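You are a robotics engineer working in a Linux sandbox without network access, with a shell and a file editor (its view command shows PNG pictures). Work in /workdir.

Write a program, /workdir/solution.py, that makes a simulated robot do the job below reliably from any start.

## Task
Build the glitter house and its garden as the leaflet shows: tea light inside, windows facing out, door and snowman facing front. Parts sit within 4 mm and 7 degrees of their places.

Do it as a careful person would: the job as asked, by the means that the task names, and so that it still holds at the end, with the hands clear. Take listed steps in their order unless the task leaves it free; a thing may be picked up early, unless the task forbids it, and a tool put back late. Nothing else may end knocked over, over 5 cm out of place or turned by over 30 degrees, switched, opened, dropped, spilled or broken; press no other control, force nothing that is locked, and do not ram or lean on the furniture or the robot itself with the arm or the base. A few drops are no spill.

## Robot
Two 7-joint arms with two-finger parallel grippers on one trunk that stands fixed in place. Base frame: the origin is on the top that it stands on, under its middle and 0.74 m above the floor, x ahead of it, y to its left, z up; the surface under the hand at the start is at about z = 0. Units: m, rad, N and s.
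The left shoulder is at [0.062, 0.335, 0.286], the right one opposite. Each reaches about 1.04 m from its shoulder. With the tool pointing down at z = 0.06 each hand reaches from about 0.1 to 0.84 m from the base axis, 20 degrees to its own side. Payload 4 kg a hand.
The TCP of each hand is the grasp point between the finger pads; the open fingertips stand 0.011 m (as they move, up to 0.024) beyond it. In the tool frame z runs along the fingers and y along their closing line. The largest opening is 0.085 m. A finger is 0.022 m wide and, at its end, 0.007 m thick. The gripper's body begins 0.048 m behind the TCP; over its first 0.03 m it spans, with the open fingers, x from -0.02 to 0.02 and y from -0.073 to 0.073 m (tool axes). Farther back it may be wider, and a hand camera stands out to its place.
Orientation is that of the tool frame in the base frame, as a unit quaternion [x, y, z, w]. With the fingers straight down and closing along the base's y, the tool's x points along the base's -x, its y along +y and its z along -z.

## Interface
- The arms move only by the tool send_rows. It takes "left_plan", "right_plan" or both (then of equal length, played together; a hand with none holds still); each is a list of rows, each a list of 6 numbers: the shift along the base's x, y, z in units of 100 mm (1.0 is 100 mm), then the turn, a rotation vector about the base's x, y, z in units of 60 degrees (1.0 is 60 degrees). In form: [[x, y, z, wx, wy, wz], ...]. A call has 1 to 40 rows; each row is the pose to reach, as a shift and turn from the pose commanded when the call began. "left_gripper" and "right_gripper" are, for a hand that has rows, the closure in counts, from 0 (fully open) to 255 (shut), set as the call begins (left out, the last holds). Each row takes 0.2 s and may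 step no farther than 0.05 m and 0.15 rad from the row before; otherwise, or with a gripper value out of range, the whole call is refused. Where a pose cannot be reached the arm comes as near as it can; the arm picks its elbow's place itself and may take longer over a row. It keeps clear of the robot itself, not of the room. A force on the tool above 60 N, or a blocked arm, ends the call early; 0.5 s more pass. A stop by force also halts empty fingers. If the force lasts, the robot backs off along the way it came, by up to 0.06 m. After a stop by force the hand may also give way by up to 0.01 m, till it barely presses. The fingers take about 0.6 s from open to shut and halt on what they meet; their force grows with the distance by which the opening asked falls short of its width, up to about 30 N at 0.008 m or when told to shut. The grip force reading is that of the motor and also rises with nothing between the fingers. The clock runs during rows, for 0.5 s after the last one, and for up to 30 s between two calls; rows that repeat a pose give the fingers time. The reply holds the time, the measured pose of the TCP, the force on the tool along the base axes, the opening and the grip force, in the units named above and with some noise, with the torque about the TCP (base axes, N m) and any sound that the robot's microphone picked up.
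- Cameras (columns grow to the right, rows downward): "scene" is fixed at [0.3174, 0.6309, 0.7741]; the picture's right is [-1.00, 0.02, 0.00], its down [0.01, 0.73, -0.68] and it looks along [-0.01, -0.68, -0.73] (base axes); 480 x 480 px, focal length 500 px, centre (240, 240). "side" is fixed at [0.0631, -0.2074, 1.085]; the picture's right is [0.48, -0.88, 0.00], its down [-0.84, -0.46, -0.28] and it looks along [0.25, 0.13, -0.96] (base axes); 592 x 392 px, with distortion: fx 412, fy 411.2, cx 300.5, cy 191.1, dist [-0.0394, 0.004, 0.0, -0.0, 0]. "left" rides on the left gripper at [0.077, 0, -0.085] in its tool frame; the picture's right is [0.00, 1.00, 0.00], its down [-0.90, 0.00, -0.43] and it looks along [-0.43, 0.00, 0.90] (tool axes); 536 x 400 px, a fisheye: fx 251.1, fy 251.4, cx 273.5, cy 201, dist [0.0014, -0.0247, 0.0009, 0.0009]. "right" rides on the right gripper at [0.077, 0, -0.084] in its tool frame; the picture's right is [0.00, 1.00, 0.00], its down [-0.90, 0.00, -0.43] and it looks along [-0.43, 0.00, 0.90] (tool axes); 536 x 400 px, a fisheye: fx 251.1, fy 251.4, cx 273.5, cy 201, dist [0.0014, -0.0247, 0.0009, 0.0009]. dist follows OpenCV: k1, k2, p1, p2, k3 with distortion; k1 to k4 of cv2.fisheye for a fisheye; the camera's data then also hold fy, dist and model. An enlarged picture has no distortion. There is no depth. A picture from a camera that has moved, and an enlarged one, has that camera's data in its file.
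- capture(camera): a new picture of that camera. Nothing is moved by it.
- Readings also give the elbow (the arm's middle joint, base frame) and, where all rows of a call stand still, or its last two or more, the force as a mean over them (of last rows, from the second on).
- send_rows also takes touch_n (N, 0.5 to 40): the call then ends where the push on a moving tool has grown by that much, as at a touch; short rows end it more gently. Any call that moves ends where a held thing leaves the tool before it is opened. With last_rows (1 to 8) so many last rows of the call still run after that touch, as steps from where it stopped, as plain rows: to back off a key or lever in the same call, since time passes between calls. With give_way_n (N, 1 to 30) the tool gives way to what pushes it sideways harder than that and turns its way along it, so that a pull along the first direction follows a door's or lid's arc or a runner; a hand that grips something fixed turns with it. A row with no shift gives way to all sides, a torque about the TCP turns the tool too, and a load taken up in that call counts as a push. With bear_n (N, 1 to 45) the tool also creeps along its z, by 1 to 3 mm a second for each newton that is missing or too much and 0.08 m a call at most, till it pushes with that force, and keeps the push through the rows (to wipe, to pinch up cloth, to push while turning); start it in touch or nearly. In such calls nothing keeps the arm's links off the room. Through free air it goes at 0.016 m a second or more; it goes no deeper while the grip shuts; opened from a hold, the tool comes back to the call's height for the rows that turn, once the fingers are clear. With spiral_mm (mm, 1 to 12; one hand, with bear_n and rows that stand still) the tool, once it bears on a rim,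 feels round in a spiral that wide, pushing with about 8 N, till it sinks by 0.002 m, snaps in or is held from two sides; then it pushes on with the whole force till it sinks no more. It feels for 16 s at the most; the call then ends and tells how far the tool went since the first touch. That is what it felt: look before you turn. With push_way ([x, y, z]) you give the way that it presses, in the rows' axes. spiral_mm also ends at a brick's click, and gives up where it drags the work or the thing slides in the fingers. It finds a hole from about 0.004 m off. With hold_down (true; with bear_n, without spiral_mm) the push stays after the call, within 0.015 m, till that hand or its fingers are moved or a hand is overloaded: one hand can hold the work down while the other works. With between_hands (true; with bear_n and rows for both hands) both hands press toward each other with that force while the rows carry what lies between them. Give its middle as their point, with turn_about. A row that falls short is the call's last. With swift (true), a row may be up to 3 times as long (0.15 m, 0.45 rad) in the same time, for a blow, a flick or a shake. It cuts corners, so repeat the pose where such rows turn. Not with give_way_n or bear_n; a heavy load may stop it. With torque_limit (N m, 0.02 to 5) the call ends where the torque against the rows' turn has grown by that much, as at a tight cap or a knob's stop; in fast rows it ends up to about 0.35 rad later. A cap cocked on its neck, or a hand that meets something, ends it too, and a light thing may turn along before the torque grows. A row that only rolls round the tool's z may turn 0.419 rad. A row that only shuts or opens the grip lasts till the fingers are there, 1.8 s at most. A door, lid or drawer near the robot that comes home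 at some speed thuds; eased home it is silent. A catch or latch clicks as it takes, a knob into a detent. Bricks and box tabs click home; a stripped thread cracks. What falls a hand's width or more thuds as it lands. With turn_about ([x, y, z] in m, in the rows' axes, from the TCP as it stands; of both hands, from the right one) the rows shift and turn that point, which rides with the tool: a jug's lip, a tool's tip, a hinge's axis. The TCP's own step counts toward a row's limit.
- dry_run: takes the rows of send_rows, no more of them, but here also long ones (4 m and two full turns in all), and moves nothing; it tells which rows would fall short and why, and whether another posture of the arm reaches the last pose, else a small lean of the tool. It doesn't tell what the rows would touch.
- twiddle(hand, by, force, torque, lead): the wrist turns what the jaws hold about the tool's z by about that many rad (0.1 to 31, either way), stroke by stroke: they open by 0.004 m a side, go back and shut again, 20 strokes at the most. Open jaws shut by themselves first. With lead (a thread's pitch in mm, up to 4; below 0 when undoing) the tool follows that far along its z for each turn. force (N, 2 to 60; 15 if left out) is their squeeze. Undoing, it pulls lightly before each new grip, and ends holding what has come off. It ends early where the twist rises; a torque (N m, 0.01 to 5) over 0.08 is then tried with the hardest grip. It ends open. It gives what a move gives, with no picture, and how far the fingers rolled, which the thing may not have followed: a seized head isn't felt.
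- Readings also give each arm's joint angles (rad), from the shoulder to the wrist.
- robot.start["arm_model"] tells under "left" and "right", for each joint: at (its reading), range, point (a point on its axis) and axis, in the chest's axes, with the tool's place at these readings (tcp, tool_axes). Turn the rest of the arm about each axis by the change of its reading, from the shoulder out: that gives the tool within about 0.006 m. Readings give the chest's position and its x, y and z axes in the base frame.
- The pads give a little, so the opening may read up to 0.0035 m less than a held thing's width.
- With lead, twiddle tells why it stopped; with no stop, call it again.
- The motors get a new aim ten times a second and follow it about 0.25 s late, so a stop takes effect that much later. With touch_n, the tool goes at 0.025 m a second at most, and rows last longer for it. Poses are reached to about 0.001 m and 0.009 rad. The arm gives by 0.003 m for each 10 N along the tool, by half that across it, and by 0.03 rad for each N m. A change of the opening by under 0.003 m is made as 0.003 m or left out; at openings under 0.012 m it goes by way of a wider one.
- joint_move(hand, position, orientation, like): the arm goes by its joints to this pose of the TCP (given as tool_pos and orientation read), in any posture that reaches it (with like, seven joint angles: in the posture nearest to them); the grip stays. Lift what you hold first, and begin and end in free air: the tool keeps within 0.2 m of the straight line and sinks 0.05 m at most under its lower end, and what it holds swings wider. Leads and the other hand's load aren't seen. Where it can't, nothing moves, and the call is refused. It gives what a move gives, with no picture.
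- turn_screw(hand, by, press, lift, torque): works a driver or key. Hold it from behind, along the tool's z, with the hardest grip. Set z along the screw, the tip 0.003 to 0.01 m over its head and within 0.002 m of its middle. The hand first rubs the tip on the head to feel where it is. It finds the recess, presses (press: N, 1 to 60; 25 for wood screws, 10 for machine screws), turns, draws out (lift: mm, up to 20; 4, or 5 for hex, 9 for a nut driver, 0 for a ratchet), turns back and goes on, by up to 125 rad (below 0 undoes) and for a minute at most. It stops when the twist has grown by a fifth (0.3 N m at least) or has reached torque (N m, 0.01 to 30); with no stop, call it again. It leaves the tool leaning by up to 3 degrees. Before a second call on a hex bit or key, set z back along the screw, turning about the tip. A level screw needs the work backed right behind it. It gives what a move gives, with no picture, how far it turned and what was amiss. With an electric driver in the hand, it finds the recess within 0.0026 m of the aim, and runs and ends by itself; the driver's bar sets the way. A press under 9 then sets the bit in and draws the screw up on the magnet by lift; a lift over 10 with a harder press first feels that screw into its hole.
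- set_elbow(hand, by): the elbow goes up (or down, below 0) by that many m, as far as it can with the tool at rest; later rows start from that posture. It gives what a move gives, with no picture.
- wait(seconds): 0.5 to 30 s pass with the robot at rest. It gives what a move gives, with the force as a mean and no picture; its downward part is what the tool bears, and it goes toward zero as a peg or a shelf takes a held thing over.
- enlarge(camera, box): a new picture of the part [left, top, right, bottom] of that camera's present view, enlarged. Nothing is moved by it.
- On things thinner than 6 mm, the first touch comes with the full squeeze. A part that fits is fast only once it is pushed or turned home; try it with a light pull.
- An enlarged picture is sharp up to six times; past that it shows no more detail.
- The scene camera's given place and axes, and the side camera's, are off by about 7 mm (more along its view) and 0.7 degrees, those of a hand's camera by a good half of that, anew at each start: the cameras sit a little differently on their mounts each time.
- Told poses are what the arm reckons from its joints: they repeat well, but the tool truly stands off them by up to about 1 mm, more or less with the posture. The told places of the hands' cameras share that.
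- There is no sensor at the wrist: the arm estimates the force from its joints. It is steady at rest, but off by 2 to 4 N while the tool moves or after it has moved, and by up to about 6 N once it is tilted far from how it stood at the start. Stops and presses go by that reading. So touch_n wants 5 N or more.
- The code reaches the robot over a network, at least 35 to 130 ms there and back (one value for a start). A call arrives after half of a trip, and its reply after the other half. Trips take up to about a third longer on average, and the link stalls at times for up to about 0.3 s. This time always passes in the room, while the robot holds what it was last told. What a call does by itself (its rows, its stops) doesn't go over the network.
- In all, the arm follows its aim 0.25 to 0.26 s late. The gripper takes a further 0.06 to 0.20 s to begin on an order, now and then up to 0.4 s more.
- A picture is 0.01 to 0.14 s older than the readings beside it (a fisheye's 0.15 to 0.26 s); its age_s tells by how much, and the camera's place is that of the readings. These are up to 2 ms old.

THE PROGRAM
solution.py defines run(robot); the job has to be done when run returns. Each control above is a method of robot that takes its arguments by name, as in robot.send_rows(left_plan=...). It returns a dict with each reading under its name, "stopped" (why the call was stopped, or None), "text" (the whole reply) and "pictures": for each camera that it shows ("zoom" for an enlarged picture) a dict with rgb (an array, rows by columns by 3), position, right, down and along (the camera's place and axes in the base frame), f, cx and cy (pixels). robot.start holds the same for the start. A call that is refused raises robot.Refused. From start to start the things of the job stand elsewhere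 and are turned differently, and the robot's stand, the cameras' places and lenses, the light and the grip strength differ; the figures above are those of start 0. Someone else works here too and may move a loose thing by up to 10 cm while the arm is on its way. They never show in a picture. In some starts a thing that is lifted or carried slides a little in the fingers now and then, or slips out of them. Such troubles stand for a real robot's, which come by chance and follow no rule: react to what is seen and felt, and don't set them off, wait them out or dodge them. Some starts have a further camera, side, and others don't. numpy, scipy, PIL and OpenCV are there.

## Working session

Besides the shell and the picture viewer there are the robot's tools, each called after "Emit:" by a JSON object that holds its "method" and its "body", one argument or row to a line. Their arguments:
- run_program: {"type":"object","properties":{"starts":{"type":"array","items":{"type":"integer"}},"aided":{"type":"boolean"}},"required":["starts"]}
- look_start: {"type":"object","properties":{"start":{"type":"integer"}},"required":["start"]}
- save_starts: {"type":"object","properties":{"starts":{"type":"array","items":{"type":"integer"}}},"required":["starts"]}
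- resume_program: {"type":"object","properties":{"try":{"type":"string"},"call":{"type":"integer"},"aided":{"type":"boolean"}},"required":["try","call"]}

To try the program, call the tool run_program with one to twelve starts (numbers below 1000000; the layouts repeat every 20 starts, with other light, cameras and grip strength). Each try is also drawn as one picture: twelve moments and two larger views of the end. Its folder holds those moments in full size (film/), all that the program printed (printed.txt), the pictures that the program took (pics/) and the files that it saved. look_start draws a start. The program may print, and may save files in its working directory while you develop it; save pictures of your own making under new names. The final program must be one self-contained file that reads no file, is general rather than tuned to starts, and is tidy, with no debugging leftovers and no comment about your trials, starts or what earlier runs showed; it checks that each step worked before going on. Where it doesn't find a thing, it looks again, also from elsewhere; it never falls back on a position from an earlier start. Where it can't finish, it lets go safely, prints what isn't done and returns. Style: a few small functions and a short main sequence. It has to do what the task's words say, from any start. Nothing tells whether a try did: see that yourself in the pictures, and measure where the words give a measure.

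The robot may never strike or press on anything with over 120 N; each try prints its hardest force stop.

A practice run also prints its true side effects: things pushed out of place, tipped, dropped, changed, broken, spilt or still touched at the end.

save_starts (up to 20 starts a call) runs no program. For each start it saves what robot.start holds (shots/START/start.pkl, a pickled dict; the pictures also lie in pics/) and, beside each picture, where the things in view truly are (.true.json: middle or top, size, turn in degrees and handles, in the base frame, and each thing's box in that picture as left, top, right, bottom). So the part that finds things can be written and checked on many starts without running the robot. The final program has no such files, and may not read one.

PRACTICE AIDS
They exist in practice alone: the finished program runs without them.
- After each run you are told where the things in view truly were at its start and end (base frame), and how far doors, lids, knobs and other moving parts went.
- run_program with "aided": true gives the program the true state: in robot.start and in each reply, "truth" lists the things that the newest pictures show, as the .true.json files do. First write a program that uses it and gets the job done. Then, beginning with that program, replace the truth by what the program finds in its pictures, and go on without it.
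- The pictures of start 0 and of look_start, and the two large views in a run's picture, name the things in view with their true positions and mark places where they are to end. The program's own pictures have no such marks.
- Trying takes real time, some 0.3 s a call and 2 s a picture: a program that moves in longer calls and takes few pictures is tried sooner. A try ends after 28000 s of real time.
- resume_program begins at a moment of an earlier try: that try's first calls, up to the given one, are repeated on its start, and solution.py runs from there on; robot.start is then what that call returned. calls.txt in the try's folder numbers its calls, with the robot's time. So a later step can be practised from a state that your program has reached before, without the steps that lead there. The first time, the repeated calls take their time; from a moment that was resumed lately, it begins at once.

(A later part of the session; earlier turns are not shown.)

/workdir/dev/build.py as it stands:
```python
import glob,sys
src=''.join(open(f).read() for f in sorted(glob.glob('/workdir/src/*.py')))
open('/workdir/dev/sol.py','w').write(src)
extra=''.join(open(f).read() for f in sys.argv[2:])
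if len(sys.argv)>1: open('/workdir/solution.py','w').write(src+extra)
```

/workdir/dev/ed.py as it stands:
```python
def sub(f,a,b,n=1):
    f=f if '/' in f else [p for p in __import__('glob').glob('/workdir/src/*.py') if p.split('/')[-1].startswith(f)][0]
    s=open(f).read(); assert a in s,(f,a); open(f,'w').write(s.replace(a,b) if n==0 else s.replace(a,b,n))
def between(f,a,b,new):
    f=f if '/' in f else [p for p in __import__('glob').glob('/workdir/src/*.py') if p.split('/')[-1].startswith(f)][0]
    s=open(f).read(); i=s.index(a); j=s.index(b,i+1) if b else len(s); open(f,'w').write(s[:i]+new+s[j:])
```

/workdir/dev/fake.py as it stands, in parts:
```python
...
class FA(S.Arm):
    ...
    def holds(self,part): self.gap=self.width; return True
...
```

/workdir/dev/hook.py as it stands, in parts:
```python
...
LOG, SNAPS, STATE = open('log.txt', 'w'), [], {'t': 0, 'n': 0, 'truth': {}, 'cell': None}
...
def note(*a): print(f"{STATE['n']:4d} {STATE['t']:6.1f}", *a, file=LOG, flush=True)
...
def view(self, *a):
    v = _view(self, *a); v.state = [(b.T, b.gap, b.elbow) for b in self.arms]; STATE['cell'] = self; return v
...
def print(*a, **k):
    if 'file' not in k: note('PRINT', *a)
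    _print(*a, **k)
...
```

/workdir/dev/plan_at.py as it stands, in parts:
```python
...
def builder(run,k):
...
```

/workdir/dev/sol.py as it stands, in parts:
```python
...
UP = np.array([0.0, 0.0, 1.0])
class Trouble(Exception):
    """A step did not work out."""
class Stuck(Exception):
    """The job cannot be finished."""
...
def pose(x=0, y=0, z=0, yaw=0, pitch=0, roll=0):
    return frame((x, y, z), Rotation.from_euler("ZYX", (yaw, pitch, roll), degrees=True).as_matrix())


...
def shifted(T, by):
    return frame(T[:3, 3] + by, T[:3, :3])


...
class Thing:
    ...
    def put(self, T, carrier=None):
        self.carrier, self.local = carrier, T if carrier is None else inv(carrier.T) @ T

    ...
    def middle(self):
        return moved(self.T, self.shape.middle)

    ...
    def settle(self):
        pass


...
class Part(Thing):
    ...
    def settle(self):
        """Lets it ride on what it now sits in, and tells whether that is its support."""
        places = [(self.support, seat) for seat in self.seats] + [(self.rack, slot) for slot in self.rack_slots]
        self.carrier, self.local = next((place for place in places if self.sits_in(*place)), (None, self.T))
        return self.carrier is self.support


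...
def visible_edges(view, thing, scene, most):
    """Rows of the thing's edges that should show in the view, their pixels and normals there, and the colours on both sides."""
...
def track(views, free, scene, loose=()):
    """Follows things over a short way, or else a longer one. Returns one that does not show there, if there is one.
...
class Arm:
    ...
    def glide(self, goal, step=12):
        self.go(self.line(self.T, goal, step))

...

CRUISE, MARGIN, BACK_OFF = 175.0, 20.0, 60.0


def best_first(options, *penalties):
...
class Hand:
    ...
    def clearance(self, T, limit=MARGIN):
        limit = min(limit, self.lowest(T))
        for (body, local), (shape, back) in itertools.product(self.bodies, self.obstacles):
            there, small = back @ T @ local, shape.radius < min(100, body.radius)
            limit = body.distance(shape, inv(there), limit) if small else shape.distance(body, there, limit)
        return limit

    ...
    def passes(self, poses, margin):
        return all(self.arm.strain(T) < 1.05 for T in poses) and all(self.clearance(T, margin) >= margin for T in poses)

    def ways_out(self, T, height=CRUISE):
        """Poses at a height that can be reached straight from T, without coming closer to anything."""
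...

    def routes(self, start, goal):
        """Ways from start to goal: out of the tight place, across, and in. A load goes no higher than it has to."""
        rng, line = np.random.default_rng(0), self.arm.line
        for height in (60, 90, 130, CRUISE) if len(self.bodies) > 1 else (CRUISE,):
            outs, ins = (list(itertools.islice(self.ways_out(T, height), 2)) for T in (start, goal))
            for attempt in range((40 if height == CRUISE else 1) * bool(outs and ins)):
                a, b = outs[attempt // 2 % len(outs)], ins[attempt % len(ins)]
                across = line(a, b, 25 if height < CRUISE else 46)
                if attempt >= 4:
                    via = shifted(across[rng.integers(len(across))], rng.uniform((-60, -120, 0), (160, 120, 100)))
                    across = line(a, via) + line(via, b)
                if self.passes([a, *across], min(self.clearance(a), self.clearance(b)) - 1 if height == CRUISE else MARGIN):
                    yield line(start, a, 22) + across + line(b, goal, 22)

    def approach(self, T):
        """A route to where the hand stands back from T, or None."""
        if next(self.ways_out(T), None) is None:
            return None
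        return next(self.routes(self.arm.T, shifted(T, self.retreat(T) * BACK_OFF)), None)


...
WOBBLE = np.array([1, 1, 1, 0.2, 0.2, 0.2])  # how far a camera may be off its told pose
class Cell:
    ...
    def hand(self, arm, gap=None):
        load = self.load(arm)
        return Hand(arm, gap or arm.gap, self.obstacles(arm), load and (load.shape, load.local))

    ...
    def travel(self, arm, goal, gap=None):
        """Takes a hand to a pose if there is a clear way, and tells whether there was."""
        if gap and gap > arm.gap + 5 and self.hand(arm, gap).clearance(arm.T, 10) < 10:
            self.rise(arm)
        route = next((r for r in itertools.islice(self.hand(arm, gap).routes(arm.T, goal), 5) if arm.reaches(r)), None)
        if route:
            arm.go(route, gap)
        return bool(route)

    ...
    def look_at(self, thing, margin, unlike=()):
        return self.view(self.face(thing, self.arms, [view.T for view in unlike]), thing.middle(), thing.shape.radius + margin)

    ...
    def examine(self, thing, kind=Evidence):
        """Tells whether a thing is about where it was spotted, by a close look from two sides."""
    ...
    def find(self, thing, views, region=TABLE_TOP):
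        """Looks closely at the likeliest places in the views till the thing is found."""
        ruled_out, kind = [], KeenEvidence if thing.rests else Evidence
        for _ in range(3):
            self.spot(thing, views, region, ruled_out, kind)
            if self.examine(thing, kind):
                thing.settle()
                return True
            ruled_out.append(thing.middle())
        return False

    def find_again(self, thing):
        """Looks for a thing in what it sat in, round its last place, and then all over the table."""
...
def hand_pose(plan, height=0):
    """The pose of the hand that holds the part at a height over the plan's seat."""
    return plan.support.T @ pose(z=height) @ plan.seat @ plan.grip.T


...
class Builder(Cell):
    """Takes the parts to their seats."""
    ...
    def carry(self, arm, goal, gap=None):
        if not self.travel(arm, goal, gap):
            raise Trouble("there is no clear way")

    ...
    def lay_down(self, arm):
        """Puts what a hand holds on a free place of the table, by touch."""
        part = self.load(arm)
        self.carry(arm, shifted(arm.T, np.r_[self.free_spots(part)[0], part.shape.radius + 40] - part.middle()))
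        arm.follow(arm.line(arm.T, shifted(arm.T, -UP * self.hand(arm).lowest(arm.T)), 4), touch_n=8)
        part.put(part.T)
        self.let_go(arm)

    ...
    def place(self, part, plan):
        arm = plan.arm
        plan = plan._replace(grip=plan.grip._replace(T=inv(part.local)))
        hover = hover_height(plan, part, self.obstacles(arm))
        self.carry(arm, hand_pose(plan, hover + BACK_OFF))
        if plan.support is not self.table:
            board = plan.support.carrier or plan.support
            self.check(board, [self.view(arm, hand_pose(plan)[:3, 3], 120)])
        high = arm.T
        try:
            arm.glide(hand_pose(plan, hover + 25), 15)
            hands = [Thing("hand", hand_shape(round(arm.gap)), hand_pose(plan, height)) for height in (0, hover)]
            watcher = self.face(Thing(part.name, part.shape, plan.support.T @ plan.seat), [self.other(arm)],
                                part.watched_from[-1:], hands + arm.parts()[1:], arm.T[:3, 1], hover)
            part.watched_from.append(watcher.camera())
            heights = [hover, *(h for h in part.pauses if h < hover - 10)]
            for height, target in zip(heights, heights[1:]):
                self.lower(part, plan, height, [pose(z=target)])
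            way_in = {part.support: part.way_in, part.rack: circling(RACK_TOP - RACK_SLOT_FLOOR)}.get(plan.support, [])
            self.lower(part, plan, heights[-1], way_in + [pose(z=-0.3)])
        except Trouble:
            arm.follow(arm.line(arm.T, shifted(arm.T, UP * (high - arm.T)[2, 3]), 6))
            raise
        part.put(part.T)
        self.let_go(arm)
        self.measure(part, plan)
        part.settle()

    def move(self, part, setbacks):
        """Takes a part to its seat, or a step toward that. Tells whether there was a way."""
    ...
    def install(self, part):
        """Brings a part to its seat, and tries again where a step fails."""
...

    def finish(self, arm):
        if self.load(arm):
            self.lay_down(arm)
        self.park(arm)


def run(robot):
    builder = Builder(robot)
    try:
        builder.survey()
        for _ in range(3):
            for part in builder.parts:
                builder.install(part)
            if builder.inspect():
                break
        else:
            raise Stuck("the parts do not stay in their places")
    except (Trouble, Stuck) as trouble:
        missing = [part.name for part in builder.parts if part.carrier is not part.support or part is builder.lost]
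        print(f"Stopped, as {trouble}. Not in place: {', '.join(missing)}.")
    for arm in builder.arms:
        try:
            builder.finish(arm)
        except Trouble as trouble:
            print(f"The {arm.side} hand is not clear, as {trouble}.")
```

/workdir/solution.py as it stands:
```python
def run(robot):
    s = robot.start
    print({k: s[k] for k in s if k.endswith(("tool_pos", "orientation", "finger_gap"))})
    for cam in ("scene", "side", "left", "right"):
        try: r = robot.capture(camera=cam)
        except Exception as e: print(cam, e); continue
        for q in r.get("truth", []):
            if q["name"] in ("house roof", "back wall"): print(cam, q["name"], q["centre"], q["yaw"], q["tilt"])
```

Emit:
{"method": "resume_program", "body": {
  "try": "028_start147",
  "call": 293,
  "aided": true
}}

```text
start 147: the program ran to its end; ended at 551 s after 4 calls; force stops 0; side effects: house roof is still touched; picture: runs/030_start147/film.png
truly, at the start (base frame, m): snowy base middle [0.309, 0.018, 0.013], turned -90.0 degrees; battery tea light middle [0.258, 0.213, 0.037], turned 19.0 degrees; door wall middle [0.367, 0.351, 0.066], turned -86.0 degrees; back wall middle [0.423, 0.355, 0.066], turned -86.0 degrees; side wall middle [0.378, 0.24, 0.042], turned -86.0 degrees; side wall middle [0.43, 0.243, 0.042], turned -86.0 degrees; house roof middle [0.404, -0.351, 0.059], turned -152.0 degrees; green tree half middle [0.253, -0.227, 0.057], turned -90.0 degrees; teal tree half middle [0.365, -0.227, 0.057], turned -90.0 degrees; green tree half middle [0.309, -0.227, 0.057], turned -90.0 degrees; teal tree half middle [0.421, -0.227, 0.057], turned -90.0 degrees; picket fence middle [0.256, 0.344, 0.029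], turned -86.0 degrees; picket fence middle [0.311, 0.348, 0.029], turned -86.0 degrees; snowman body middle [0.285, -0.443, 0.025], turned 152.0 degrees; snowman head middle [0.178, -0.4, 0.015], turned 128.0 degrees; street lamp middle [0.263, -0.383, 0.053], turned -90.0 degrees
truly, at the end (base frame, m): snowy base middle [0.309, 0.018, 0.013], turned -90.0 degrees; battery tea light middle [0.341, 0.017, 0.04], turned 118.0 degrees; door wall middle [0.303, 0.017, 0.067], turned -90.0 degrees; back wall middle [0.371, 0.037, 0.078], turned 89.0 degrees; side wall middle [0.34, 0.061, 0.044], turned 180.0 degrees; side wall middle [0.341, -0.025, 0.043], turned 0.0 degrees; house roof middle [0.343, 0.011, 0.182], turned -91.0 degrees; green tree half middle [0.253, -0.227, 0.057], turned -90.0 degrees; teal tree half middle [0.365, -0.227, 0.057], turned -90.0 degrees; green tree half middle [0.309, -0.227, 0.057], turned -90.0 degrees; teal tree half middle [0.421, -0.227, 0.057], turned -90.0 degrees; picket fence middle [0.256, 0.344, 0.029], turned -86.0 degrees; picket fence middle [0.311, 0.348, 0.029], turned -86.0 degrees; snowman body middle [0.285, -0.443, 0.025], turned 152.0 degrees; snowman head middle [0.178, -0.4, 0.015], turned 128.0 degrees; street lamp middle [0.263, -0.383, 0.053], turned -90.0 degrees
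{'left_tool_pos': [0.4502, 0.3998, 0.3296], 'left_orientation': [0.708, 0.706, -0.002, -0.002], 'left_finger_gap': 0.0148, 'right_tool_pos': [0.349, 0.003, 0.2331], 'right_orientation': [0.704, 0.699, -0.085, 0.092], 'right_finger_gap': 0.0196}
scene back wall [0.371, 0.037, 0.078] 89.0 21
scene house roof [0.343, 0.011, 0.182] -91.0 16
side back wall [0.371, 0.037, 0.078] 89.0 21
side house roof [0.343, 0.011, 0.182] -91.0 16
left back wall [0.371, 0.037, 0.078] 89.0 21
left house roof [0.343, 0.011, 0.182] -91.0 16
right back wall [0.371, 0.037, 0.078] 89.0 21
right house roof [0.343, 0.011, 0.182] -91.0 16
```

```bash
cd /workdir; sed -n 236,447p src/c_vision.py; cat dev/ed.py; cat dev/fakeall.sh; sed -n 1,200p dev/hook_drop.py
```

```text
    return missed


class Evidence:
    """Tells how much better a thing at some pose would explain the colours in the views than the rest of the scene does."""

    def __init__(self, thing, views, scene, ruled_out=()):
        self.middle, self.ruled_out = thing.shape.middle, ruled_out
        self.blocks = [t for t in scene + trunk() if t is not thing and t.name in ("leaflet", "tray", "trunk")]
        members = [thing] + [t for t in scene if t.rides_on(thing)]
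        self.others = [t for t in scene if t not in members]
        places = [np.eye(4) if t is thing else t.pose_on(thing) for t in members]
        rows = np.vstack([np.column_stack([moved(T, t.shape.faces[:, :3]), t.shape.faces[:, 3:] @ T[:3, :3].T, t.shape.colours,
                                           np.full(len(t.shape.faces), t.shape.spacing ** 2)]) for t, T in zip(members, places)])
        often = np.sqrt(np.bincount(rows[:, 6].astype(int), rows[:, 7]))[rows[:, 6].astype(int)] / rows[:, 7]
        often[rows[:, 6] == RACK] *= 3
        rows = rows[np.random.default_rng(0).choice(len(rows), 1000, p=1 / often / np.sum(1 / often))]
        self.points, self.normals = rows[:, :3].astype(np.float32), rows[:, 3:6].astype(np.float32)
        self.size = norm(self.points, axis=1).max()
        self.palette, self.colours = np.unique(rows[:, 6].astype(int), return_inverse=True)
        self.maps = [(view, *self.study(view)) for view in views]

    def study(self, view):
        width, height = view.size // 4
        pixels = np.mgrid[:height, :width][::-1].reshape(2, -1).T * 4 + 1.5
        reach, colour, _ = cast(view.T[:3, 3], view.rays(pixels), self.others + view.robot_parts)
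        colour = cv2.resize(colour.reshape(height, width).astype(np.uint8), view.size.tolist(), interpolation=cv2.INTER_NEAREST)
        rgb = view.rgb(0.7)
        table = rgb[(colour == UNKNOWN) & (likeness(rgb, UNKNOWN) > 0.02)][::10] + 0.03
        if len(table) > 3000:
            rgb *= np.exp([COLOURS[UNKNOWN, 0], 0, COLOURS[UNKNOWN, 1]]) / np.median(table / table[:, 1:2], axis=0)
        known = np.maximum(*(likeness(rgb, spread(colour, np.ones((5, 5)))) for spread in (cv2.erode, cv2.dilate)))
        own = np.array([likeness(rgb, c) for c in self.palette])
        return reach.reshape(height, width), self.gain(rgb, own - np.maximum(known, 0.5 * (1 - own)))

    def gain(self, rgb, plain):
        return plain

    def hints(self, rng):
        """Places about where the views show the thing's colours, and the rest of the scene does not account for them."""
        places = [np.zeros((0, 2))]
        for view, reach, gain in self.maps:
            for colour in gain:
                v, u = rng.permutation(np.argwhere(colour > 0.5))[:300].T
                rays, eye = view.rays(np.column_stack([u, v])), view.T[:3, 3]
                behind = np.minimum(reach[v // 4, u // 4], eye[2] / np.maximum(-rays[:, 2], 0.01))
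                distance = behind - rng.uniform(0, self.size, len(u))
                places.append(eye[:2] + rays[:, :2] * distance[:, None] + rng.normal(size=(len(u), 2)) * self.size / 5)
        return np.vstack(places)

    def weigh(self, poses, count=1000):
        """For each pose: the evidence summed over the views, and the most that it could be."""
        R, origin = poses[:, :3, :3].astype(np.float32), poses[:, None, :3, 3].astype(np.float32)
        points, normals = self.points[:count] @ R.transpose(0, 2, 1) + origin, self.normals[:count] @ R.transpose(0, 2, 1)
        total, most = np.zeros((2, len(poses)))
        for view, reach, gain in self.maps:
            near = np.flatnonzero(view.shows(view.project(poses[:, :3, 3]), -self.size * view.scale(poses[:, :3, 3].mean(0)) - 40))
            pixels = view.project(points[near])
            n, m = np.nonzero(view.shows(pixels, 1))
            (u, v), n = (pixels[n, m].T + 0.5).astype(int), near[n]
            to_eye = view.T[:3, 3] - points[n, m]
            distance = norm(to_eye, axis=1)
            area = np.maximum(0, np.sum(normals[n, m] * to_eye, axis=1) / distance) * (distance < reach[v // 4, u // 4] + 2) / count
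            total += np.bincount(n, area * gain[self.colours[m], v, u], len(poses))
            most += np.bincount(n, area, len(poses))
        return total, most + 0.03

    def score(self, poses, count=1000):
        total, most = self.weigh(poses, count)
        middles = poses[:, :3, :3] @ self.middle + poses[:, :3, 3]
        barred = [*(norm(middles - place, axis=1) < 25 for place in self.ruled_out),
                  *(t.shape.solids[0].distance(moved(inv(t.T), middles)) < 8 for t in self.blocks)]
        return total / np.sqrt(most + 0.3) - np.any(barred, axis=0)

    def agreement(self, T):
        return np.divide(*self.weigh(T[None]))[0]


class KeenEvidence(Evidence):
    """For a thing that has strayed: also weighs its edges against those that the rest of the scene does not account for."""

    def __init__(self, thing, views, scene, ruled_out=()):
        super().__init__(thing, views, scene, ruled_out)
        turns, blank = Rotation.random(150, random_state=0).as_matrix(), copy.copy(views[0])
        blank.robot_parts = []
        copies = [Thing("", thing.shape, blank.T @ frame(350 * UP, R) @ frame(-self.middle)) for R in turns]
        self.sides = -turns[:, 2]
        self.outlines = np.float32([np.resize(visible_edges(blank, one, [one], 600)[0], (100, 12))[:, :6] for one in copies])
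        self.edge_maps = [self.study_edges(view) for view in views]

    def gain(self, rgb, plain):
        """Lets only a clearly wrong colour count against the thing, as it may lie in another light."""
        return np.maximum(plain, [likeness(rgb, colour, 1.5) - 1 for colour in self.palette])

    def study_edges(self, view):
        """For each second pixel: how far the scene is, and for three tolerances and eight directions how near an unknown edge is."""
        rgb = np.log(view.rgb(1.2)[::2, ::2] + 0.05)
        pixels = np.mgrid[:len(rgb), :rgb.shape[1]][::-1].reshape(2, -1).T * 2
        reach, colour, normal = cast(view.T[:3, 3], view.rays(pixels), self.others + view.robot_parts)
        model = np.column_stack([colour, normal, np.minimum(reach, 2000) / 20]).reshape(*rgb.shape[:2], -1)
        known = (cv2.morphologyEx(model, cv2.MORPH_GRADIENT, np.ones((3, 3))).max(2) > 0.6) | (model[..., 0] == ROBOT)
        du, dv = cv2.Sobel(rgb, -1, 1, 0), cv2.Sobel(rgb, -1, 0, 1)
        edges = (cv2.Canny(np.int16(500 * du), np.int16(500 * dv), 60, 110, L2gradient=True) > 0) & ~known
        across = np.angle(np.sum((du + 1j * dv) ** 2, axis=2))
        gaps = [cv2.distanceTransform(np.uint8(~edges | (np.cos(across - k * np.pi / 4) < 0.7)), cv2.DIST_L2, 3) for k in range(8)]
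        nears = [(np.exp(-(gap / tolerance) ** 2), tolerance) for tolerance in (6, 3, 1.5) for gap in gaps]
        gains = np.float16([near - cv2.GaussianBlur(near, (0, 0), 2.5 * tolerance) - 0.15 for near, tolerance in nears])
        return view, reach.reshape(known.shape), np.where(known, np.maximum(gains, 0), gains).reshape(3, 8, *known.shape)

    def score(self, poses, count=1000):
        R, origin = poses[:, :3, :3].transpose(0, 2, 1), poses[:, None, :3, 3]
        total, most = np.zeros((2, len(poses)))
        for view, reach, gains in self.edge_maps:
            side = np.argmax((np.sum(R * (view.T[:3, 3] - origin), axis=2) - self.middle) @ self.sides.T, axis=1)
            rows = self.outlines[side, :count // 3 + 10]
            points = rows[..., :3] @ R + origin
            pixels = view.project(points)
            n, m = np.nonzero(view.shows(pixels, 2))
            along = view.project(points + rows[..., 3:] @ R)[n, m] - pixels[n, m]
            way = np.round(np.arctan2(along[:, 0], -along[:, 1]) * 8 / np.pi).astype(int) % 8
            u, v = (pixels[n, m].T + 1).astype(int) // 2
            free = (norm(points[n, m] - view.T[:3, 3], axis=1) < reach[v, u] + 6) / rows.shape[1]
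            total += np.bincount(n, free * gains[(count > 80) + (count > 250), way, v, u], len(poses))
            most += np.bincount(n, free, len(poses))
        return super().score(poses, count) + 1.5 * total / np.sqrt(most + 0.6)


def set_down(shape, rotations, places, scene):
    """Poses that put the shape's middle over the places, resting on the table or on a board."""
    poses = np.tile(np.eye(4), (len(places), 1, 1))
    poses[:, :3, :3], poses[:, :2, 3] = rotations, places - (rotations @ shape.middle)[:, :2]
    points = shape.outline @ rotations.transpose(0, 2, 1) + poses[:, None, :3, 3]
    floor = np.zeros(points.shape[:2])
    for board in (t for t in scene if t.name in BOARDS):
        size = board.shape.solids[0].corners.max(0)
        floor[(np.abs(moved(inv(board.T), points)[..., :2]) < size[:2] - 3).all(-1)] = size[2]
    poses[:, 2, 3] = (floor - points[..., 2]).max(1)
    return poses


def varied_best(poses, scores, shape, count):
    """Indices of the best poses, with no more than a few of them alike in place and attitude."""
    order = np.argsort(-scores)
    cells = np.round(np.column_stack([(poses[:, :2, :3] @ shape.middle + poses[:, :2, 3]) / 60, poses[:, 2, 2] * 1.4]))
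    taken = Counter()
    ranks = [taken.update([cell]) or taken[cell] for cell in map(tuple, cells[order])]
    return order[np.argsort(np.array(ranks) > 3 + count / 15, kind="stable")[:count]]


def search(thing, evidence, low, high):
    """The poses that fit the evidence best, with the thing's middle between the corners low and high."""
    rng, shape, standing = np.random.default_rng(0), thing.shape, thing.rests is None
    below, thorough = [] if standing else evidence.others, isinstance(evidence, KeenEvidence)

    def attitudes(n):
        yaws, spins = rng.uniform(-1, 1, (2, n))
        tilts, rolls = np.zeros((2, n)) if standing else np.array(thing.rests)[rng.integers(len(thing.rests), size=n)].T
        leaning = rng.random(n) < 0.25 * (not standing)
        tilts, rolls = np.where(leaning, rng.uniform(-130, 130, n), tilts), np.where(leaning & (spins > 0), 360, rolls)
        turns = np.column_stack([yaws * (SKEW if standing else 180) - 90, tilts, spins * rolls])
        return Rotation.from_euler("ZXZ", turns, True).as_matrix()

    def first_guesses():
        places = rng.uniform(low, high, (int(np.clip(np.prod(np.subtract(high, low)), 4000, 24000)), 2))
        if len(hints) and not standing:
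            places[len(places) // 3:] = rng.choice(hints, len(places) - len(places) // 3)
        guesses = set_down(shape, attitudes(len(places)), places, below)
        return guesses, evidence.score(guesses, 30 + 30 * standing)

    hints = evidence.hints(rng)
    hints = hints[((hints > low) & (hints < high)).all(1)]
    poses, scores = map(np.concatenate, zip(*(first_guesses() for _ in range(1 + 7 * thorough))))
    lifts = np.zeros(len(poses))  # it may rest on something else than a board, or have sunk into a slot
    for parents, children, step, count in ((300, 12, 1, 60), (100, 25, 0.7, 100), (50, 30, 0.5, 150), (24, 30, 0.35, 200),
                                           (16, 30, 0.2, 300), (12, 30, 0.12, 400), (12, 30, 0.06, 400)):
        chosen = np.repeat(varied_best(poses, scores, shape, parents * (1 + 5 * thorough)), children)
        poses, vary = poses[chosen], (np.arange(len(chosen)) % children > 0)[:, None] * step
        turns = rng.normal(size=(len(poses), 3)) * vary * ((0, 0, 9) if standing else (8, 8, 25))
        rotations = Rotation.from_rotvec(turns, degrees=True).as_matrix() @ poses[:, :3, :3]
        anew = (rng.random(len(poses)) < vary[:, 0] - 0.4) | standing & (rotations[:, 1, 0] > -np.cos(np.radians(SKEW)))
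        rotations[anew] = attitudes(anew.sum())
        places = (poses[:, :2, :3] @ shape.middle + poses[:, :2, 3]) + rng.normal(size=(len(poses), 2)) * vary * (4 + shape.radius / 8)
        poses = set_down(shape, rotations, np.clip(places, low, high), below)
        lifts = lifts[chosen] + rng.normal(size=len(poses)) * vary[:, 0] * 6 * (thorough and not standing)
        poses[:, 2, 3] += lifts
        scores = evidence.score(poses, count * (1 + standing)) - np.abs(lifts) / 300
        best = scores.reshape(-1, children).argmax(1) + np.arange(0, len(poses), children)
        poses, scores, lifts = poses[best], scores[best], lifts[best]
    poses = np.array([*poses, *(T for T in thing.slots() if np.array_equal(np.clip(T[:2, 3], low, high), T[:2, 3]))])
    return poses[np.argsort(-evidence.score(poses))]


def distinct(poses, shape):
    """The poses that differ from all before them."""
    marks = poses[:, :3, :3] @ (shape.middle + 10 * UP) + poses[:, :3, 3]
    return [T for k, T in enumerate(poses) if not k or norm(marks[:k] - marks[k], axis=1).min() > 3]


def balance_white(arm, views, base=None):
    """Takes a camera's white from the base's top or, while that is unknown, from the coolest of its bright pixels."""
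    pixels, samples = np.mgrid[:530:6, :530:6].reshape(2, -1).T, []
    for view in views:
        shown = pixels
        if base:
            _, colour, normal = cast(view.T[:3, 3], view.rays(pixels), [base, *view.robot_parts])
            shown = pixels[(colour == WHITE) & (normal[:, 2] > 0.9)]
        samples.append(view.raw[shown[:, 1], shown[:, 0]].astype(float))
    samples = np.vstack(samples)
    if not base:
        samples = samples[samples.min(1) >= np.percentile(samples.min(1), 90)]
        samples = samples[samples[:, 2] / samples[:, 0] >= np.median(samples[:, 2] / samples[:, 0])]
    arm.white = np.median(samples, axis=0)
def sub(f,a,b,n=1):
    f=f if '/' in f else [p for p in __import__('glob').glob('/workdir/src/*.py') if p.split('/')[-1].startswith(f)][0]
    s=open(f).read(); assert a in s,(f,a); open(f,'w').write(s.replace(a,b) if n==0 else s.replace(a,b,n))
def between(f,a,b,new):
    f=f if '/' in f else [p for p in __import__('glob').glob('/workdir/src/*.py') if p.split('/')[-1].startswith(f)][0]
    s=open(f).read(); i=s.index(a); j=s.index(b,i+1) if b else len(s); open(f,'w').write(s[:i]+new+s[j:])
export OMP_NUM_THREADS=1 OPENBLAS_NUM_THREADS=1
python3 dev/fake.py ${1:-0 1 2 3 4 5 6 7 8 9} > /tmp/a.txt 2>&1 &
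python3 dev/fake.py ${2:-10 11 12 13 14 15 16 17 18 19} > /tmp/b.txt 2>&1; wait; cat /tmp/a.txt /tmp/b.txt


# ---- development hook: lets some parts go while they are carried, to test the recovery
import zlib
DROP = {'armed': None, 'done': set(), 'rng': None}
_go = Arm.go
def go(self, poses, gap=None):
    if DROP['armed'] and DROP['armed'][0] is self and len(poses) > 3:
        DROP['armed'][1] -= 1
        if DROP['armed'][1] < 0:
            DROP['armed'] = None; k = int(DROP['rng'].integers(1, len(poses)))
            _go(self, poses[:k]); self.fingers(self.width + 9); self.follow([self.T] * 3, max(0, self.width - 6)); note('DROPPED', v6(self.T)[:3])
            raise Trouble('the held thing left the tool')
    _go(self, poses, gap)
Arm.go = go
_place = Builder.place
def place(self, part, plan):
    if DROP['rng'] is None: DROP['rng'] = np.random.default_rng(zlib.crc32(self.arms[0].lens['rgb'].tobytes()))
    if part.name not in DROP['done'] and plan.support is part.support:
        DROP['done'].add(part.name)
        if DROP['rng'].random() < 0.55 and not (part.name == 'tea light' and plan.arm.side == 'left'): DROP['armed'] = [plan.arm, 0 if DROP['rng'].random() < 0.8 else 1]
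    try: _place(self, part, plan)
    finally: DROP['armed'] = None
Builder.place = place
_find_again = Cell.find_again
def find_again(self, thing):
    try: return _find_again(self, thing)
    except Trouble as e:
        if 'nowhere' in str(e): raise Stuck(str(e))
        raise
Cell.find_again = find_again
_install = Builder.install
def install(self, part):
    needs = [p for p in self.parts if p is part.support or part.name == 'roof' and p.name in ('back wall', 'door wall')]
    if any(p.carrier is not p.support for p in needs): return
    try: _install(self, part)
    except Stuck as e:
        print('GAVE UP', part.name, ':', e); self.lost = None
        for arm in self.arms:
            try: self.finish(arm)
            except Trouble: pass
        if 'nowhere' in str(e): part.put(pose(900, 900, 0))
Builder.install = install
Builder.inspect = lambda self: True
```

```bash
cd /workdir/dev; cat > _e.py <<'EOF'
from ed import *
sub('e','CRUISE, MARGIN, BACK_OFF = 175.0, 20.0, 60.0\n','CRUISE, MARGIN, BACK_OFF = 175.0, 20.0, 60.0\nSAG = 35.0  # room left under a load, which may slide or swing down between the pads\n')
between('e','    def routes(self, start, goal):','    def approach(','''    def low_routes(self, start, goal):
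        """Straight ways across for a load, no higher than it needs."""
        line = self.arm.line
        for height in range(65, 206, 35):
            a, b = (next(self.ways_out(T, height), None) for T in (start, goal))
            if a is not None and b is not None:
                across = line(a, b, 25)
                if self.passes([a, *across], MARGIN) and self.passes([shifted(T, -SAG * UP) for T in (a, *across)], 10):
                    yield line(start, a, 22) + across + line(b, goal, 22)

    def routes(self, start, goal):
        """Ways from start to goal: out of the tight place, across, and in."""
        if len(self.bodies) > 1:
            yield from self.low_routes(start, goal)
        rng, line = np.random.default_rng(0), self.arm.line
        outs, ins = (list(itertools.islice(self.ways_out(T), 2)) for T in (start, goal))
        for attempt in range(40 * bool(outs and ins)):
            a, b = outs[attempt // 2 % len(outs)], ins[attempt % len(ins)]
            across = line(a, b)
            if attempt >= 4:
                via = shifted(across[rng.integers(len(across))], rng.uniform((-60, -120, 0), (160, 120, 100)))
                across = line(a, via) + line(via, b)
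            if self.passes([a, *across], min(self.clearance(a), self.clearance(b)) - 1):
                yield line(start, a, 22) + across + line(b, goal, 22)

''')
sub('f','itertools.islice(self.hand(arm, gap).routes(arm.T, goal), 5)','itertools.islice(self.hand(arm, gap).routes(arm.T, goal), 8)')
sub('h','hand_pose(plan, hover + 25), 15)','hand_pose(plan, hover + SAG), 15)')
between('h','    def install(self, part):','    def finish(','''    def install(self, part):
        """Brings a part to its seat, and tries again where a step fails. Returns False if that has upset an earlier part."""
        setbacks = inspected = unseen = 0
        for _ in range(12):
            try:
                if part.carrier in self.arms and not part.carrier.holds(part):
                    part.put(shifted(part.T, UP * (20 - part.middle()[2])))
                    self.lost = part
                unseen = unseen + 1 if self.lost is part and part.carrier in self.arms else 0
                if unseen > 2:
                    self.lay_down(part.carrier)
                if self.lost and self.lost.carrier not in self.arms:
                    self.find_again(self.lost)
                self.lost = None
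                if part.carrier is part.support:
                    return True
                if setbacks >= inspected + 1 and part.carrier not in self.arms:
                    inspected = setbacks
                    if not self.inspect():
                        return False
                if not self.move(part, int(setbacks)):
                    raise Stuck(f"there is no way to grip the {part.name}")
            except Lost as missing:
                self.lost = missing.args[0]
                setbacks += 0.5
            except Trouble as trouble:
                print(f"{part.name}: {trouble}")
                setbacks += 1
        raise Stuck(f"the {part.name} does not get to its place")

    def inspect(self):
        """Looks what is built over from three sides, and closely at what seems amiss. Tells whether it is all in place."""
        built, views = [part for part in self.parts if part.carrier is part.support], []
        for _ in range(3):
            views.append(self.look_at(self.base, 0, views))
        if track(views, [(self.base, self.base.freedom)], self.scene, [([view], WOBBLE) for view in views[1:]]):
            self.find_again(self.base)
            return False
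        for part in built:
            seat = part.local
            if sum(len(visible_edges(view, part, self.scene, 500)[0]) for view in views) > 60:
                if track(views, [(part, part.freedom)], self.scene) or not part.settle():
                    part.put(part.support.T @ seat)
                    if not self.examine(part) or not part.settle():
                        self.find_again(part)
        return all(part.carrier is part.support for part in built)

    def build(self):
        """Installs the parts in the leaflet's order, and goes back to any that has been upset."""
        for _ in range(6):
            if all(map(self.install, self.parts)) and self.inspect():
                return
        raise Stuck("the parts do not stay in their places")

''')
between('h','        for _ in range(3):\n            for part in builder.parts:','    except (Trouble, Stuck) as trouble:','        builder.build()\n')
EOF
python3 _e.py; python3 build.py; cd ..; cat dev/fake.py | head -50; time bash dev/fakeall.sh | cut -c1-200
```

```text
# kinematic stand-in for the robot, to test the planning on all layouts
from kit_truth import *
import time
ARG=sys.argv[1:]
def true_pose(s,name,shape):
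    t=[t for t in truth(s) if t['name']==name][0]; c=np.array(t['centre'])*1000; mid=shape.middle.copy()
    if 'head' in name: mid[:2]=0
    if t['tilt']==0: return S.pose(*c,t['yaw'])@S.pose(*-mid)
    rng=np.random.default_rng(s+int(os.environ.get('SEED',0)))
    R=S.pose(yaw=t['yaw'],roll=t['tilt']) if 'roof' in name else S.pose(yaw=t['yaw']+180*(s in (17,5))+(0 if 'SEED' not in os.environ else rng.uniform(-12,12)),roll=t['tilt'])@S.pose(yaw=rng.uniform(-60,60)+180)
    return R,c
import os
class FA(S.Arm):
    clock=0
    def follow(self,poses,gap=None,**o):
        prev=self.T
        for T in poses:
            assert S.norm(T[:3,3]-prev[:3,3])<50 and S.turn_between(T,prev)<8.59; prev=T
        FA.clock+=0.2*len(poses)+0.8
        self.T=poses[-1]; self.elbow=self.raised_elbow(self.T)
        if gap is not None: self.gap=gap
    def reaches(self,poses): return True
    def holds(self,part): self.gap=self.width; return True
    def reset_posture(self): self.T=self.home; self.elbow=self.raised_elbow(self.T)
class FB(S.Builder):
    def view(self,arm,*a): FA.clock+=2; return S.Thing("",None,arm.camera())
    def check(self,*a): pass
    def measure(self,*a): FA.clock+=4
_choose=S.Planner.choose
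def choose(self):
        part=self.part; t0=time.time(); p=_choose(self)
        if not p:
            print('    NO PLAN',part.name,round(time.time()-t0),part.middle().round())
            if 'WHY' in os.environ:
                rows=[]
                for c,arm,g in self.takes(part.grips+part.spare_grips):
                    T=part.T@g.T; h=S.Hand(arm,g.width+S.PLAY,[]); low=h.lowest(T)
                    if low>0 and arm.strain(T)<1.1: rows.append((min((round(S.Hand(arm,g.width+S.PLAY,[t]).clearance(T,8),1),t.name) for t in self.obstacles[arm]),round(low),arm.side,round(arm.strain(T),2),arm.waypoint(T)[0][3:].round(),round(self.tightness(arm,g.width,T),1)))
                for r in sorted(rows,key=lambda r:-r[0][0])[:8]: print('     ',*r)
            return p
        ob=self.obstacles[p.arm]; g=p.giver or p
        a,b=part.T@g.grip.T,S.hand_pose(p)
        r=[S.Hand(q.arm,q.grip.width+S.PLAY,self.obstacles[q.arm]).clearance(T,8) for q,T in ((g,a),(p,b))]
        txt=f"{part.name[:12]}:{'H' if p.giver else ''}{p.arm.side[0]}{'*'+p.support.name if p.support is not part.support else ''} l{S.angle(a[:3,2],-S.UP):.0f}/{S.angle(b[:3,2],-S.UP):.0f} r{r[0]:.1f}/{r[1]:.1f} s{g.arm.strain(a):.2f}/{p.arm.strain(b):.2f} h{S.hover_height(p,part,ob)} t{time.time()-t0:.0f}"
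        if S.hover_height(p,part,ob)>120: txt+=str([(t.name,round(S.Hand(p.arm,p.grip.width,[t],(part.shape,S.inv(p.grip.T))).clearance(S.hand_pose(p,140),5))) for t in ob if S.Hand(p.arm,p.grip.width,[t],(part.shape,S.inv(p.grip.T))).clearance(S.hand_pose(p,140),5)<5])+str(p.arm.waypoint(b)[0].round())
        if 'ALL' in os.environ or min(r)<2.5 or '*' in txt or ':H' in txt or 'l0/0' not in txt or time.time()-t0>8: print('   ',txt,flush=True)
        return p
S.Planner.choose=choose
if 'DEAD' in os.environ:
    _de=S.Planner.dead_end; _wk=S.Planner.workable
0 tour 14
    tea light:l l15/15 r8.0/4.4 s0.57/0.58 h11 t3
    roof:r l19/15 r8.0/8.0 s0.51/0.61 h14 t0
    left green t:l l15/15 r8.0/8.0 s0.41/0.45 h20 t0
    right green :r l15/15 r8.0/8.0 s0.87/0.46 h20 t0
    street lamp:r l15/15 r8.0/4.7 s0.73/0.47 h20 t1
    snowman body:r l45/45 r8.0/5.4 s0.69/0.59 h17 t1
    snowman head:r l40/45 r4.3/8.0 s0.71/0.68 h14 t1
    left fence:l l30/30 r8.0/5.9 s0.61/0.77 h20 t1
   clock 1190 cpu 37
1 tour 14
    tea light:l l15/15 r8.0/4.4 s0.64/0.53 h11 t3
    door wall:l l15/15 r8.0/8.0 s0.71/0.61 h20 t0
    roof:r l19/15 r8.0/8.0 s0.59/0.55 h14 t0
    street lamp:r l45/45 r8.0/5.6 s0.57/0.87 h20 t1
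    snowman body:r l45/45 r8.0/5.4 s0.61/0.65 h17 t2
    snowman head:r*table l22/60 r3.5/8.0 s0.53/0.87 h8 t4
    left fence:r l15/15 r8.0/2.9 s0.62/0.53 h20 t1
   clock 1196 cpu 50
2 tour 14
    roof:r l18/15 r8.0/8.0 s0.51/0.60 h14 t0
    right green :r l15/15 r8.0/8.0 s0.69/0.46 h20 t0
    street lamp:r l30/30 r8.0/5.7 s0.79/0.71 h20 t1
    snowman head:r l37/45 r3.6/1.6 s0.97/0.98 h14 t1
    right fence:r l15/15 r8.0/5.5 s0.68/0.84 h20 t1
   clock 1156 cpu 43
3 tour 14
    tea light:l l15/15 r8.0/4.4 s0.59/0.60 h11 t3
    roof:r l15/15 r8.0/8.0 s0.42/0.63 h14 t0
    right green :r l15/15 r8.0/8.0 s0.64/0.49 h20 t0
    street lamp:r l30/30 r8.0/5.7 s0.77/0.74 h20 t1
    snowman head:l l15/15 r8.0/8.0 s0.67/0.48 h14 t1
    right fence:r l15/15 r8.0/5.5 s0.63/0.81 h20 t1
   clock 1190 cpu 44
4 tour 14
    tea light:l l15/15 r8.0/4.4 s0.61/0.47 h11 t3
    roof:r l19/15 r8.0/8.0 s0.47/0.38 h14 t0
    right green :r l15/15 r8.0/8.0 s0.56/0.47 h20 t0
    street lamp:r l15/15 r8.0/4.7 s0.70/0.47 h20 t1
    snowman head:r l67/15 r3.7/8.0 s0.93/0.48 h14 t2
    right fence:r l15/15 r8.0/5.5 s0.63/0.89 h20 t1
   clock 1157 cpu 51
5 tour 14
    tea light:l l15/15 r8.0/4.4 s0.65/0.55 h11 t3
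    roof:r l11/0 r8.0/8.0 s0.42/0.49 h14 t0
    right green :r l15/15 r8.0/8.0 s0.64/0.50 h20 t0
    street lamp:r l15/15 r8.0/4.7 s0.72/0.51 h20 t1
    snowman body:r*table l0/0 r8.0/8.0 s0.28/0.55 h8 t6
    snowman body:r l30/60 r3.5/5.1 s0.44/0.68 h17 t2
    left fence:l l15/15 r8.0/5.8 s0.83/0.85 h20 t1
    right fence:r l15/15 r8.0/5.5 s0.62/0.87 h20 t1
   clock 1205 cpu 53
6 tour 14
    roof:r l18/15 r8.0/8.0 s0.46/0.62 h14 t0
    right green :r l15/15 r8.0/8.0 s0.65/0.47 h20 t0
    street lamp:r l15/15 r8.0/4.7 s0.74/0.48 h20 t1
    snowman body:r l30/30 r8.0/5.6 s0.68/0.49 h17 t1
    snowman head:r l15/15 r6.9/8.0 s0.65/0.25 h14 t1
    right fence:l l30/30 r8.0/5.9 s0.85/0.74 h20 t1
   clock 1151 cpu 47
7 tour 14
    tea light:l l15/15 r8.0/4.4 s0.70/0.44 h11 t3
    roof:r l15/15 r8.0/8.0 s0.46/0.62 h14 t0
    right green :r l15/15 r8.0/8.0 s0.64/0.47 h20 t0
    street lamp:r l15/15 r8.0/4.7 s0.72/0.48 h20 t1
    snowman body:r l15/15 r8.0/5.7 s0.76/0.50 h17 t2
    snowman head:r l45/45 r8.0/8.0 s0.57/0.64 h14 t1
   clock 1134 cpu 49
8 tour 14
    tea light:l l30/30 r8.0/4.2 s0.61/0.57 h11 t2
    roof:r l32/30 r8.0/8.0 s0.60/0.71 h14 t0
    right green :r l15/15 r8.0/8.0 s0.55/0.51 h20 t0
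    street lamp:l l15/15 r8.0/4.7 s0.68/0.36 h20 t1
    right fence:l l30/30 r8.0/5.9 s0.67/0.74 h20 t1
   clock 1157 cpu 48
9 tour 14
    roof:r l18/15 r8.0/8.0 s0.47/0.50 h14 t0
    left green t:l l15/15 r8.0/8.0 s0.61/0.51 h20 t0
    right green :r l30/30 r8.0/8.0 s0.79/0.53 h20 t0
    street lamp:r l15/15 r8.0/4.7 s0.67/0.63 h20 t1
    snowman body:r l30/30 r8.0/4.5 s0.53/0.43 h17 t1
    snowman head:r l15/15 r7.8/8.0 s0.46/0.43 h17 t1
    left fence:l l15/15 r8.0/5.8 s0.80/0.72 h20 t1
    right fence:r l45/45 r8.0/5.9 s0.39/0.85 h20 t1
   clock 1130 cpu 35
10 tour 14
    tea light:l l46/45 r8.0/3.9 s0.63/0.60 h11 t1
    roof:r l19/15 r8.0/8.0 s0.62/0.59 h14 t0
    right green :r l15/15 r8.0/8.0 s0.64/0.45 h20 t0
    street lamp:r l15/15 r8.0/4.7 s0.72/0.45 h20 t1
    snowman body:r l45/45 r8.0/5.4 s0.52/0.56 h17 t1
    snowman head:l*table l40/45 r4.4/8.0 s0.62/0.49 h8 t8
    right fence:l l30/30 r8.0/5.9 s0.90/0.79 h20 t1
   clock 1212 cpu 45
11 tour 14
    tea light:l l30/30 r8.0/4.2 s0.64/0.53 h11 t2
    door wall:l l15/15 r8.0/8.0 s0.64/0.50 h20 t0
    roof:r l15/15 r8.0/8.0 s0.57/0.71 h14 t0
    snowman body:r l45/45 r8.0/5.4 s0.63/0.69 h44 t2
    snowman head:l l30/30 r8.0/3.6 s0.42/0.70 h14 t1
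    left fence:l l15/15 r8.0/2.9 s0.72/0.71 h20 t1
    right fence:l l15/15 r8.0/5.8 s0.70/0.50 h20 t1
   clock 1219 cpu 35
12 tour 14
    tea light:l l15/15 r8.0/4.4 s0.62/0.55 h11 t3
    roof:r l15/15 r8.0/8.0 s0.46/0.62 h14 t0
    right green :r l15/15 r8.0/8.0 s0.64/0.47 h20 t0
    street lamp:r l15/15 r8.0/4.7 s0.73/0.49 h20 t1
    snowman body:r l45/45 r8.0/5.4 s0.73/0.52 h44 t1
    snowman head:r l30/30 r8.0/8.0 s0.68/0.59 h14 t1
    left fence:l l30/30 r8.0/5.9 s0.71/0.89 h20 t1
   clock 1151 cpu 41
13 tour 14
    door wall:l l15/15 r8.0/8.0 s0.75/0.46 h20 t0
    roof:r l15/15 r8.0/8.0 s0.54/0.59 h14 t0
    street lamp:l l15/15 r8.0/4.7 s0.81/0.30 h20 t1
    snowman head:r l45/45 r8.0/8.0 s0.71/0.60 h14 t1
    left fence:r l15/15 r8.0/2.9 s0.83/0.35 h20 t1
   clock 1148 cpu 42
14 tour 14
    door wall:l l15/15 r8.0/8.0 s0.61/0.61 h20 t0
    roof:r l20/15 r8.0/8.0 s0.53/0.52 h14 t0
    left green t:l l15/15 r8.0/8.0 s0.55/0.67 h20 t1
    right green :l l15/15 r8.0/4.3 s0.61/0.28 h20 t0
    street lamp:r l15/15 r8.0/4.7 s0.79/0.65 h20 t1
    snowman head:r l45/45 r8.0/8.0 s0.77/0.69 h14 t1
    right fence:l l15/15 r8.0/5.8 s0.97/0.66 h20 t2
   clock 1124 cpu 48
15 tour 14
    tea light:l l15/15 r8.0/4.4 s0.59/0.44 h11 t3
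    roof:r l19/15 r8.0/8.0 s0.53/0.66 h14 t0
    right green :r l15/15 r8.0/8.0 s0.51/0.52 h20 t0
    street lamp:l l15/15 r8.0/4.7 s0.65/0.36 h20 t1
    snowman head:r l30/30 r8.0/8.0 s0.81/0.52 h14 t1
    right fence:r l15/15 r8.0/5.8 s0.76/0.69 h20 t1
   clock 1172 cpu 45
16 tour 14
    tea light:r l15/15 r8.0/4.4 s0.71/0.55 h11 t2
    back wall:l l15/15 r8.0/8.0 s0.55/0.47 h20 t0
    left wall:r l15/15 r8.0/5.1 s0.68/0.49 h86 t1
    roof:r l4/15 r8.0/8.0 s0.55/0.59 h14 t0
    right green :r l15/15 r8.0/8.0 s0.59/0.50 h20 t0
    street lamp:l l15/15 r8.0/3.2 s0.72/0.68 h20 t1
    snowman body:r l45/45 r7.1/5.4 s0.81/0.52 h44 t3
    snowman head:r l15/15 r8.0/8.0 s0.98/0.34 h14 t2
    left fence:l*wall rack l30/30 r8.0/8.0 s0.70/0.43 h17 t1
    left fence:l l15/15 r8.0/2.9 s0.70/0.99 h20 t1
    right fence:l l30/30 r8.0/5.9 s0.74/0.61 h20 t1
   clock 1232 cpu 58
17 tour 14
    tea light:l l46/45 r5.5/3.9 s0.49/0.69 h11 t2
    roof:r l19/15 r8.0/8.0 s0.49/0.37 h14 t0
    right green :r l15/15 r8.0/8.0 s0.66/0.47 h20 t0
    street lamp:l l15/15 r8.0/4.7 s0.60/0.52 h20 t1
    snowman body:r l45/45 r8.0/5.4 s0.86/0.52 h44 t2
    snowman head:r l15/15 r8.0/8.0 s0.79/0.27 h14 t1
    left fence:l*wall rack l30/30 r8.0/8.0 s0.69/0.43 h17 t1
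    left fence:l l15/15 r8.0/2.9 s0.69/0.73 h20 t1
    right fence:l l30/30 r8.0/5.9 s0.78/0.67 h20 t1
   clock 1223 cpu 50
18 tour 14
    tea light:l*table l41/0 r4.2/8.0 s0.70/0.65 h8 t15
    tea light:l l60/30 r8.0/4.2 s0.74/0.51 h11 t3
    roof:r l20/15 r8.0/8.0 s0.61/0.65 h14 t0
    right green :r l15/15 r8.0/8.0 s0.49/0.50 h20 t0
    snowman body:r l30/30 r7.3/5.6 s0.65/0.56 h17 t1
    snowman head:l l15/15 r8.0/8.0 s0.84/0.60 h17 t1
    left fence:l l15/15 r8.0/2.9 s0.91/0.96 h20 t1
    right fence:l l30/30 r8.0/5.9 s0.68/0.62 h20 t1
   clock 1218 cpu 63
19 tour 14
    back wall:l l15/15 r8.0/8.0 s0.75/0.55 h20 t0
    door wall:r l15/15 r8.0/8.0 s0.70/0.70 h20 t0
    roof:r l32/30 r8.0/8.0 s0.58/0.73 h14 t0
    left green t:l l15/15 r8.0/8.0 s0.27/0.65 h20 t0
    street lamp:r l30/30 r8.0/1.1 s0.86/0.49 h20 t1
    snowman body:r l15/15 r8.0/5.7 s0.50/0.41 h17 t3
    snowman head:r l30/30 r3.8/2.5 s0.84/0.53 h14 t1
    left fence:r l15/15 r8.0/2.9 s0.73/0.39 h20 t1
    right fence:r*wall rack l30/30 r8.0/8.0 s0.08/0.29 h17 t1
    right fence:l l15/15 r8.0/5.8 s0.82/0.52 h20 t1
   clock 1215 cpu 45
real	7m58.934s
user	15m36.650s
sys	0m0.553s
```

```bash
cd /workdir/dev; cat > hook_knock.py <<'EOF'


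# ---- development hook: sweeps the roof into the gables once, to test the repair
import zlib
KNOCK = {'done': False}
_place2 = Builder.place
def place(self, part, plan):
    if part.name == 'roof' and plan.support is part.support and not KNOCK['done']:
        KNOCK['done'] = True
        rng, arm = np.random.default_rng(zlib.crc32(self.arms[0].lens['rgb'].tobytes())), plan.arm
        plan = plan._replace(grip=plan.grip._replace(T=inv(part.local)))
        self.carry(arm, hand_pose(plan, 80))
        side = (self.base.T @ pose(yaw=rng.choice([0, 180])))[:3, 0]; back = self.base.T[:3, 1] * rng.choice([-1, 1]) * rng.uniform(15, 40)
        h = rng.uniform(32, 44)
        arm.glide(shifted(hand_pose(plan, 80), side * 80 + back)); arm.glide(shifted(hand_pose(plan, h), side * 80 + back))
        arm.glide(shifted(hand_pose(plan, h), side * rng.uniform(-10, 25) + back), 25); arm.glide(shifted(arm.T, 60 * UP))
        self.view(arm, self.base.middle(), 150)
        note('KNOCKED', [(q['name'], q['centre'], q['tilt']) for q in STATE['truth'] if 'wall' in q['name']])
        raise Trouble('knock drill')
    _place2(self, part, plan)
Builder.place = place
_install2 = Builder.install
def install(self, part):
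    if 'green' in part.name: raise Stuck('drill over')
    return _install2(self, part)
Builder.install = install
EOF
python3 build.py x hook.py hook_knock.py
```

```text
(no output)
```

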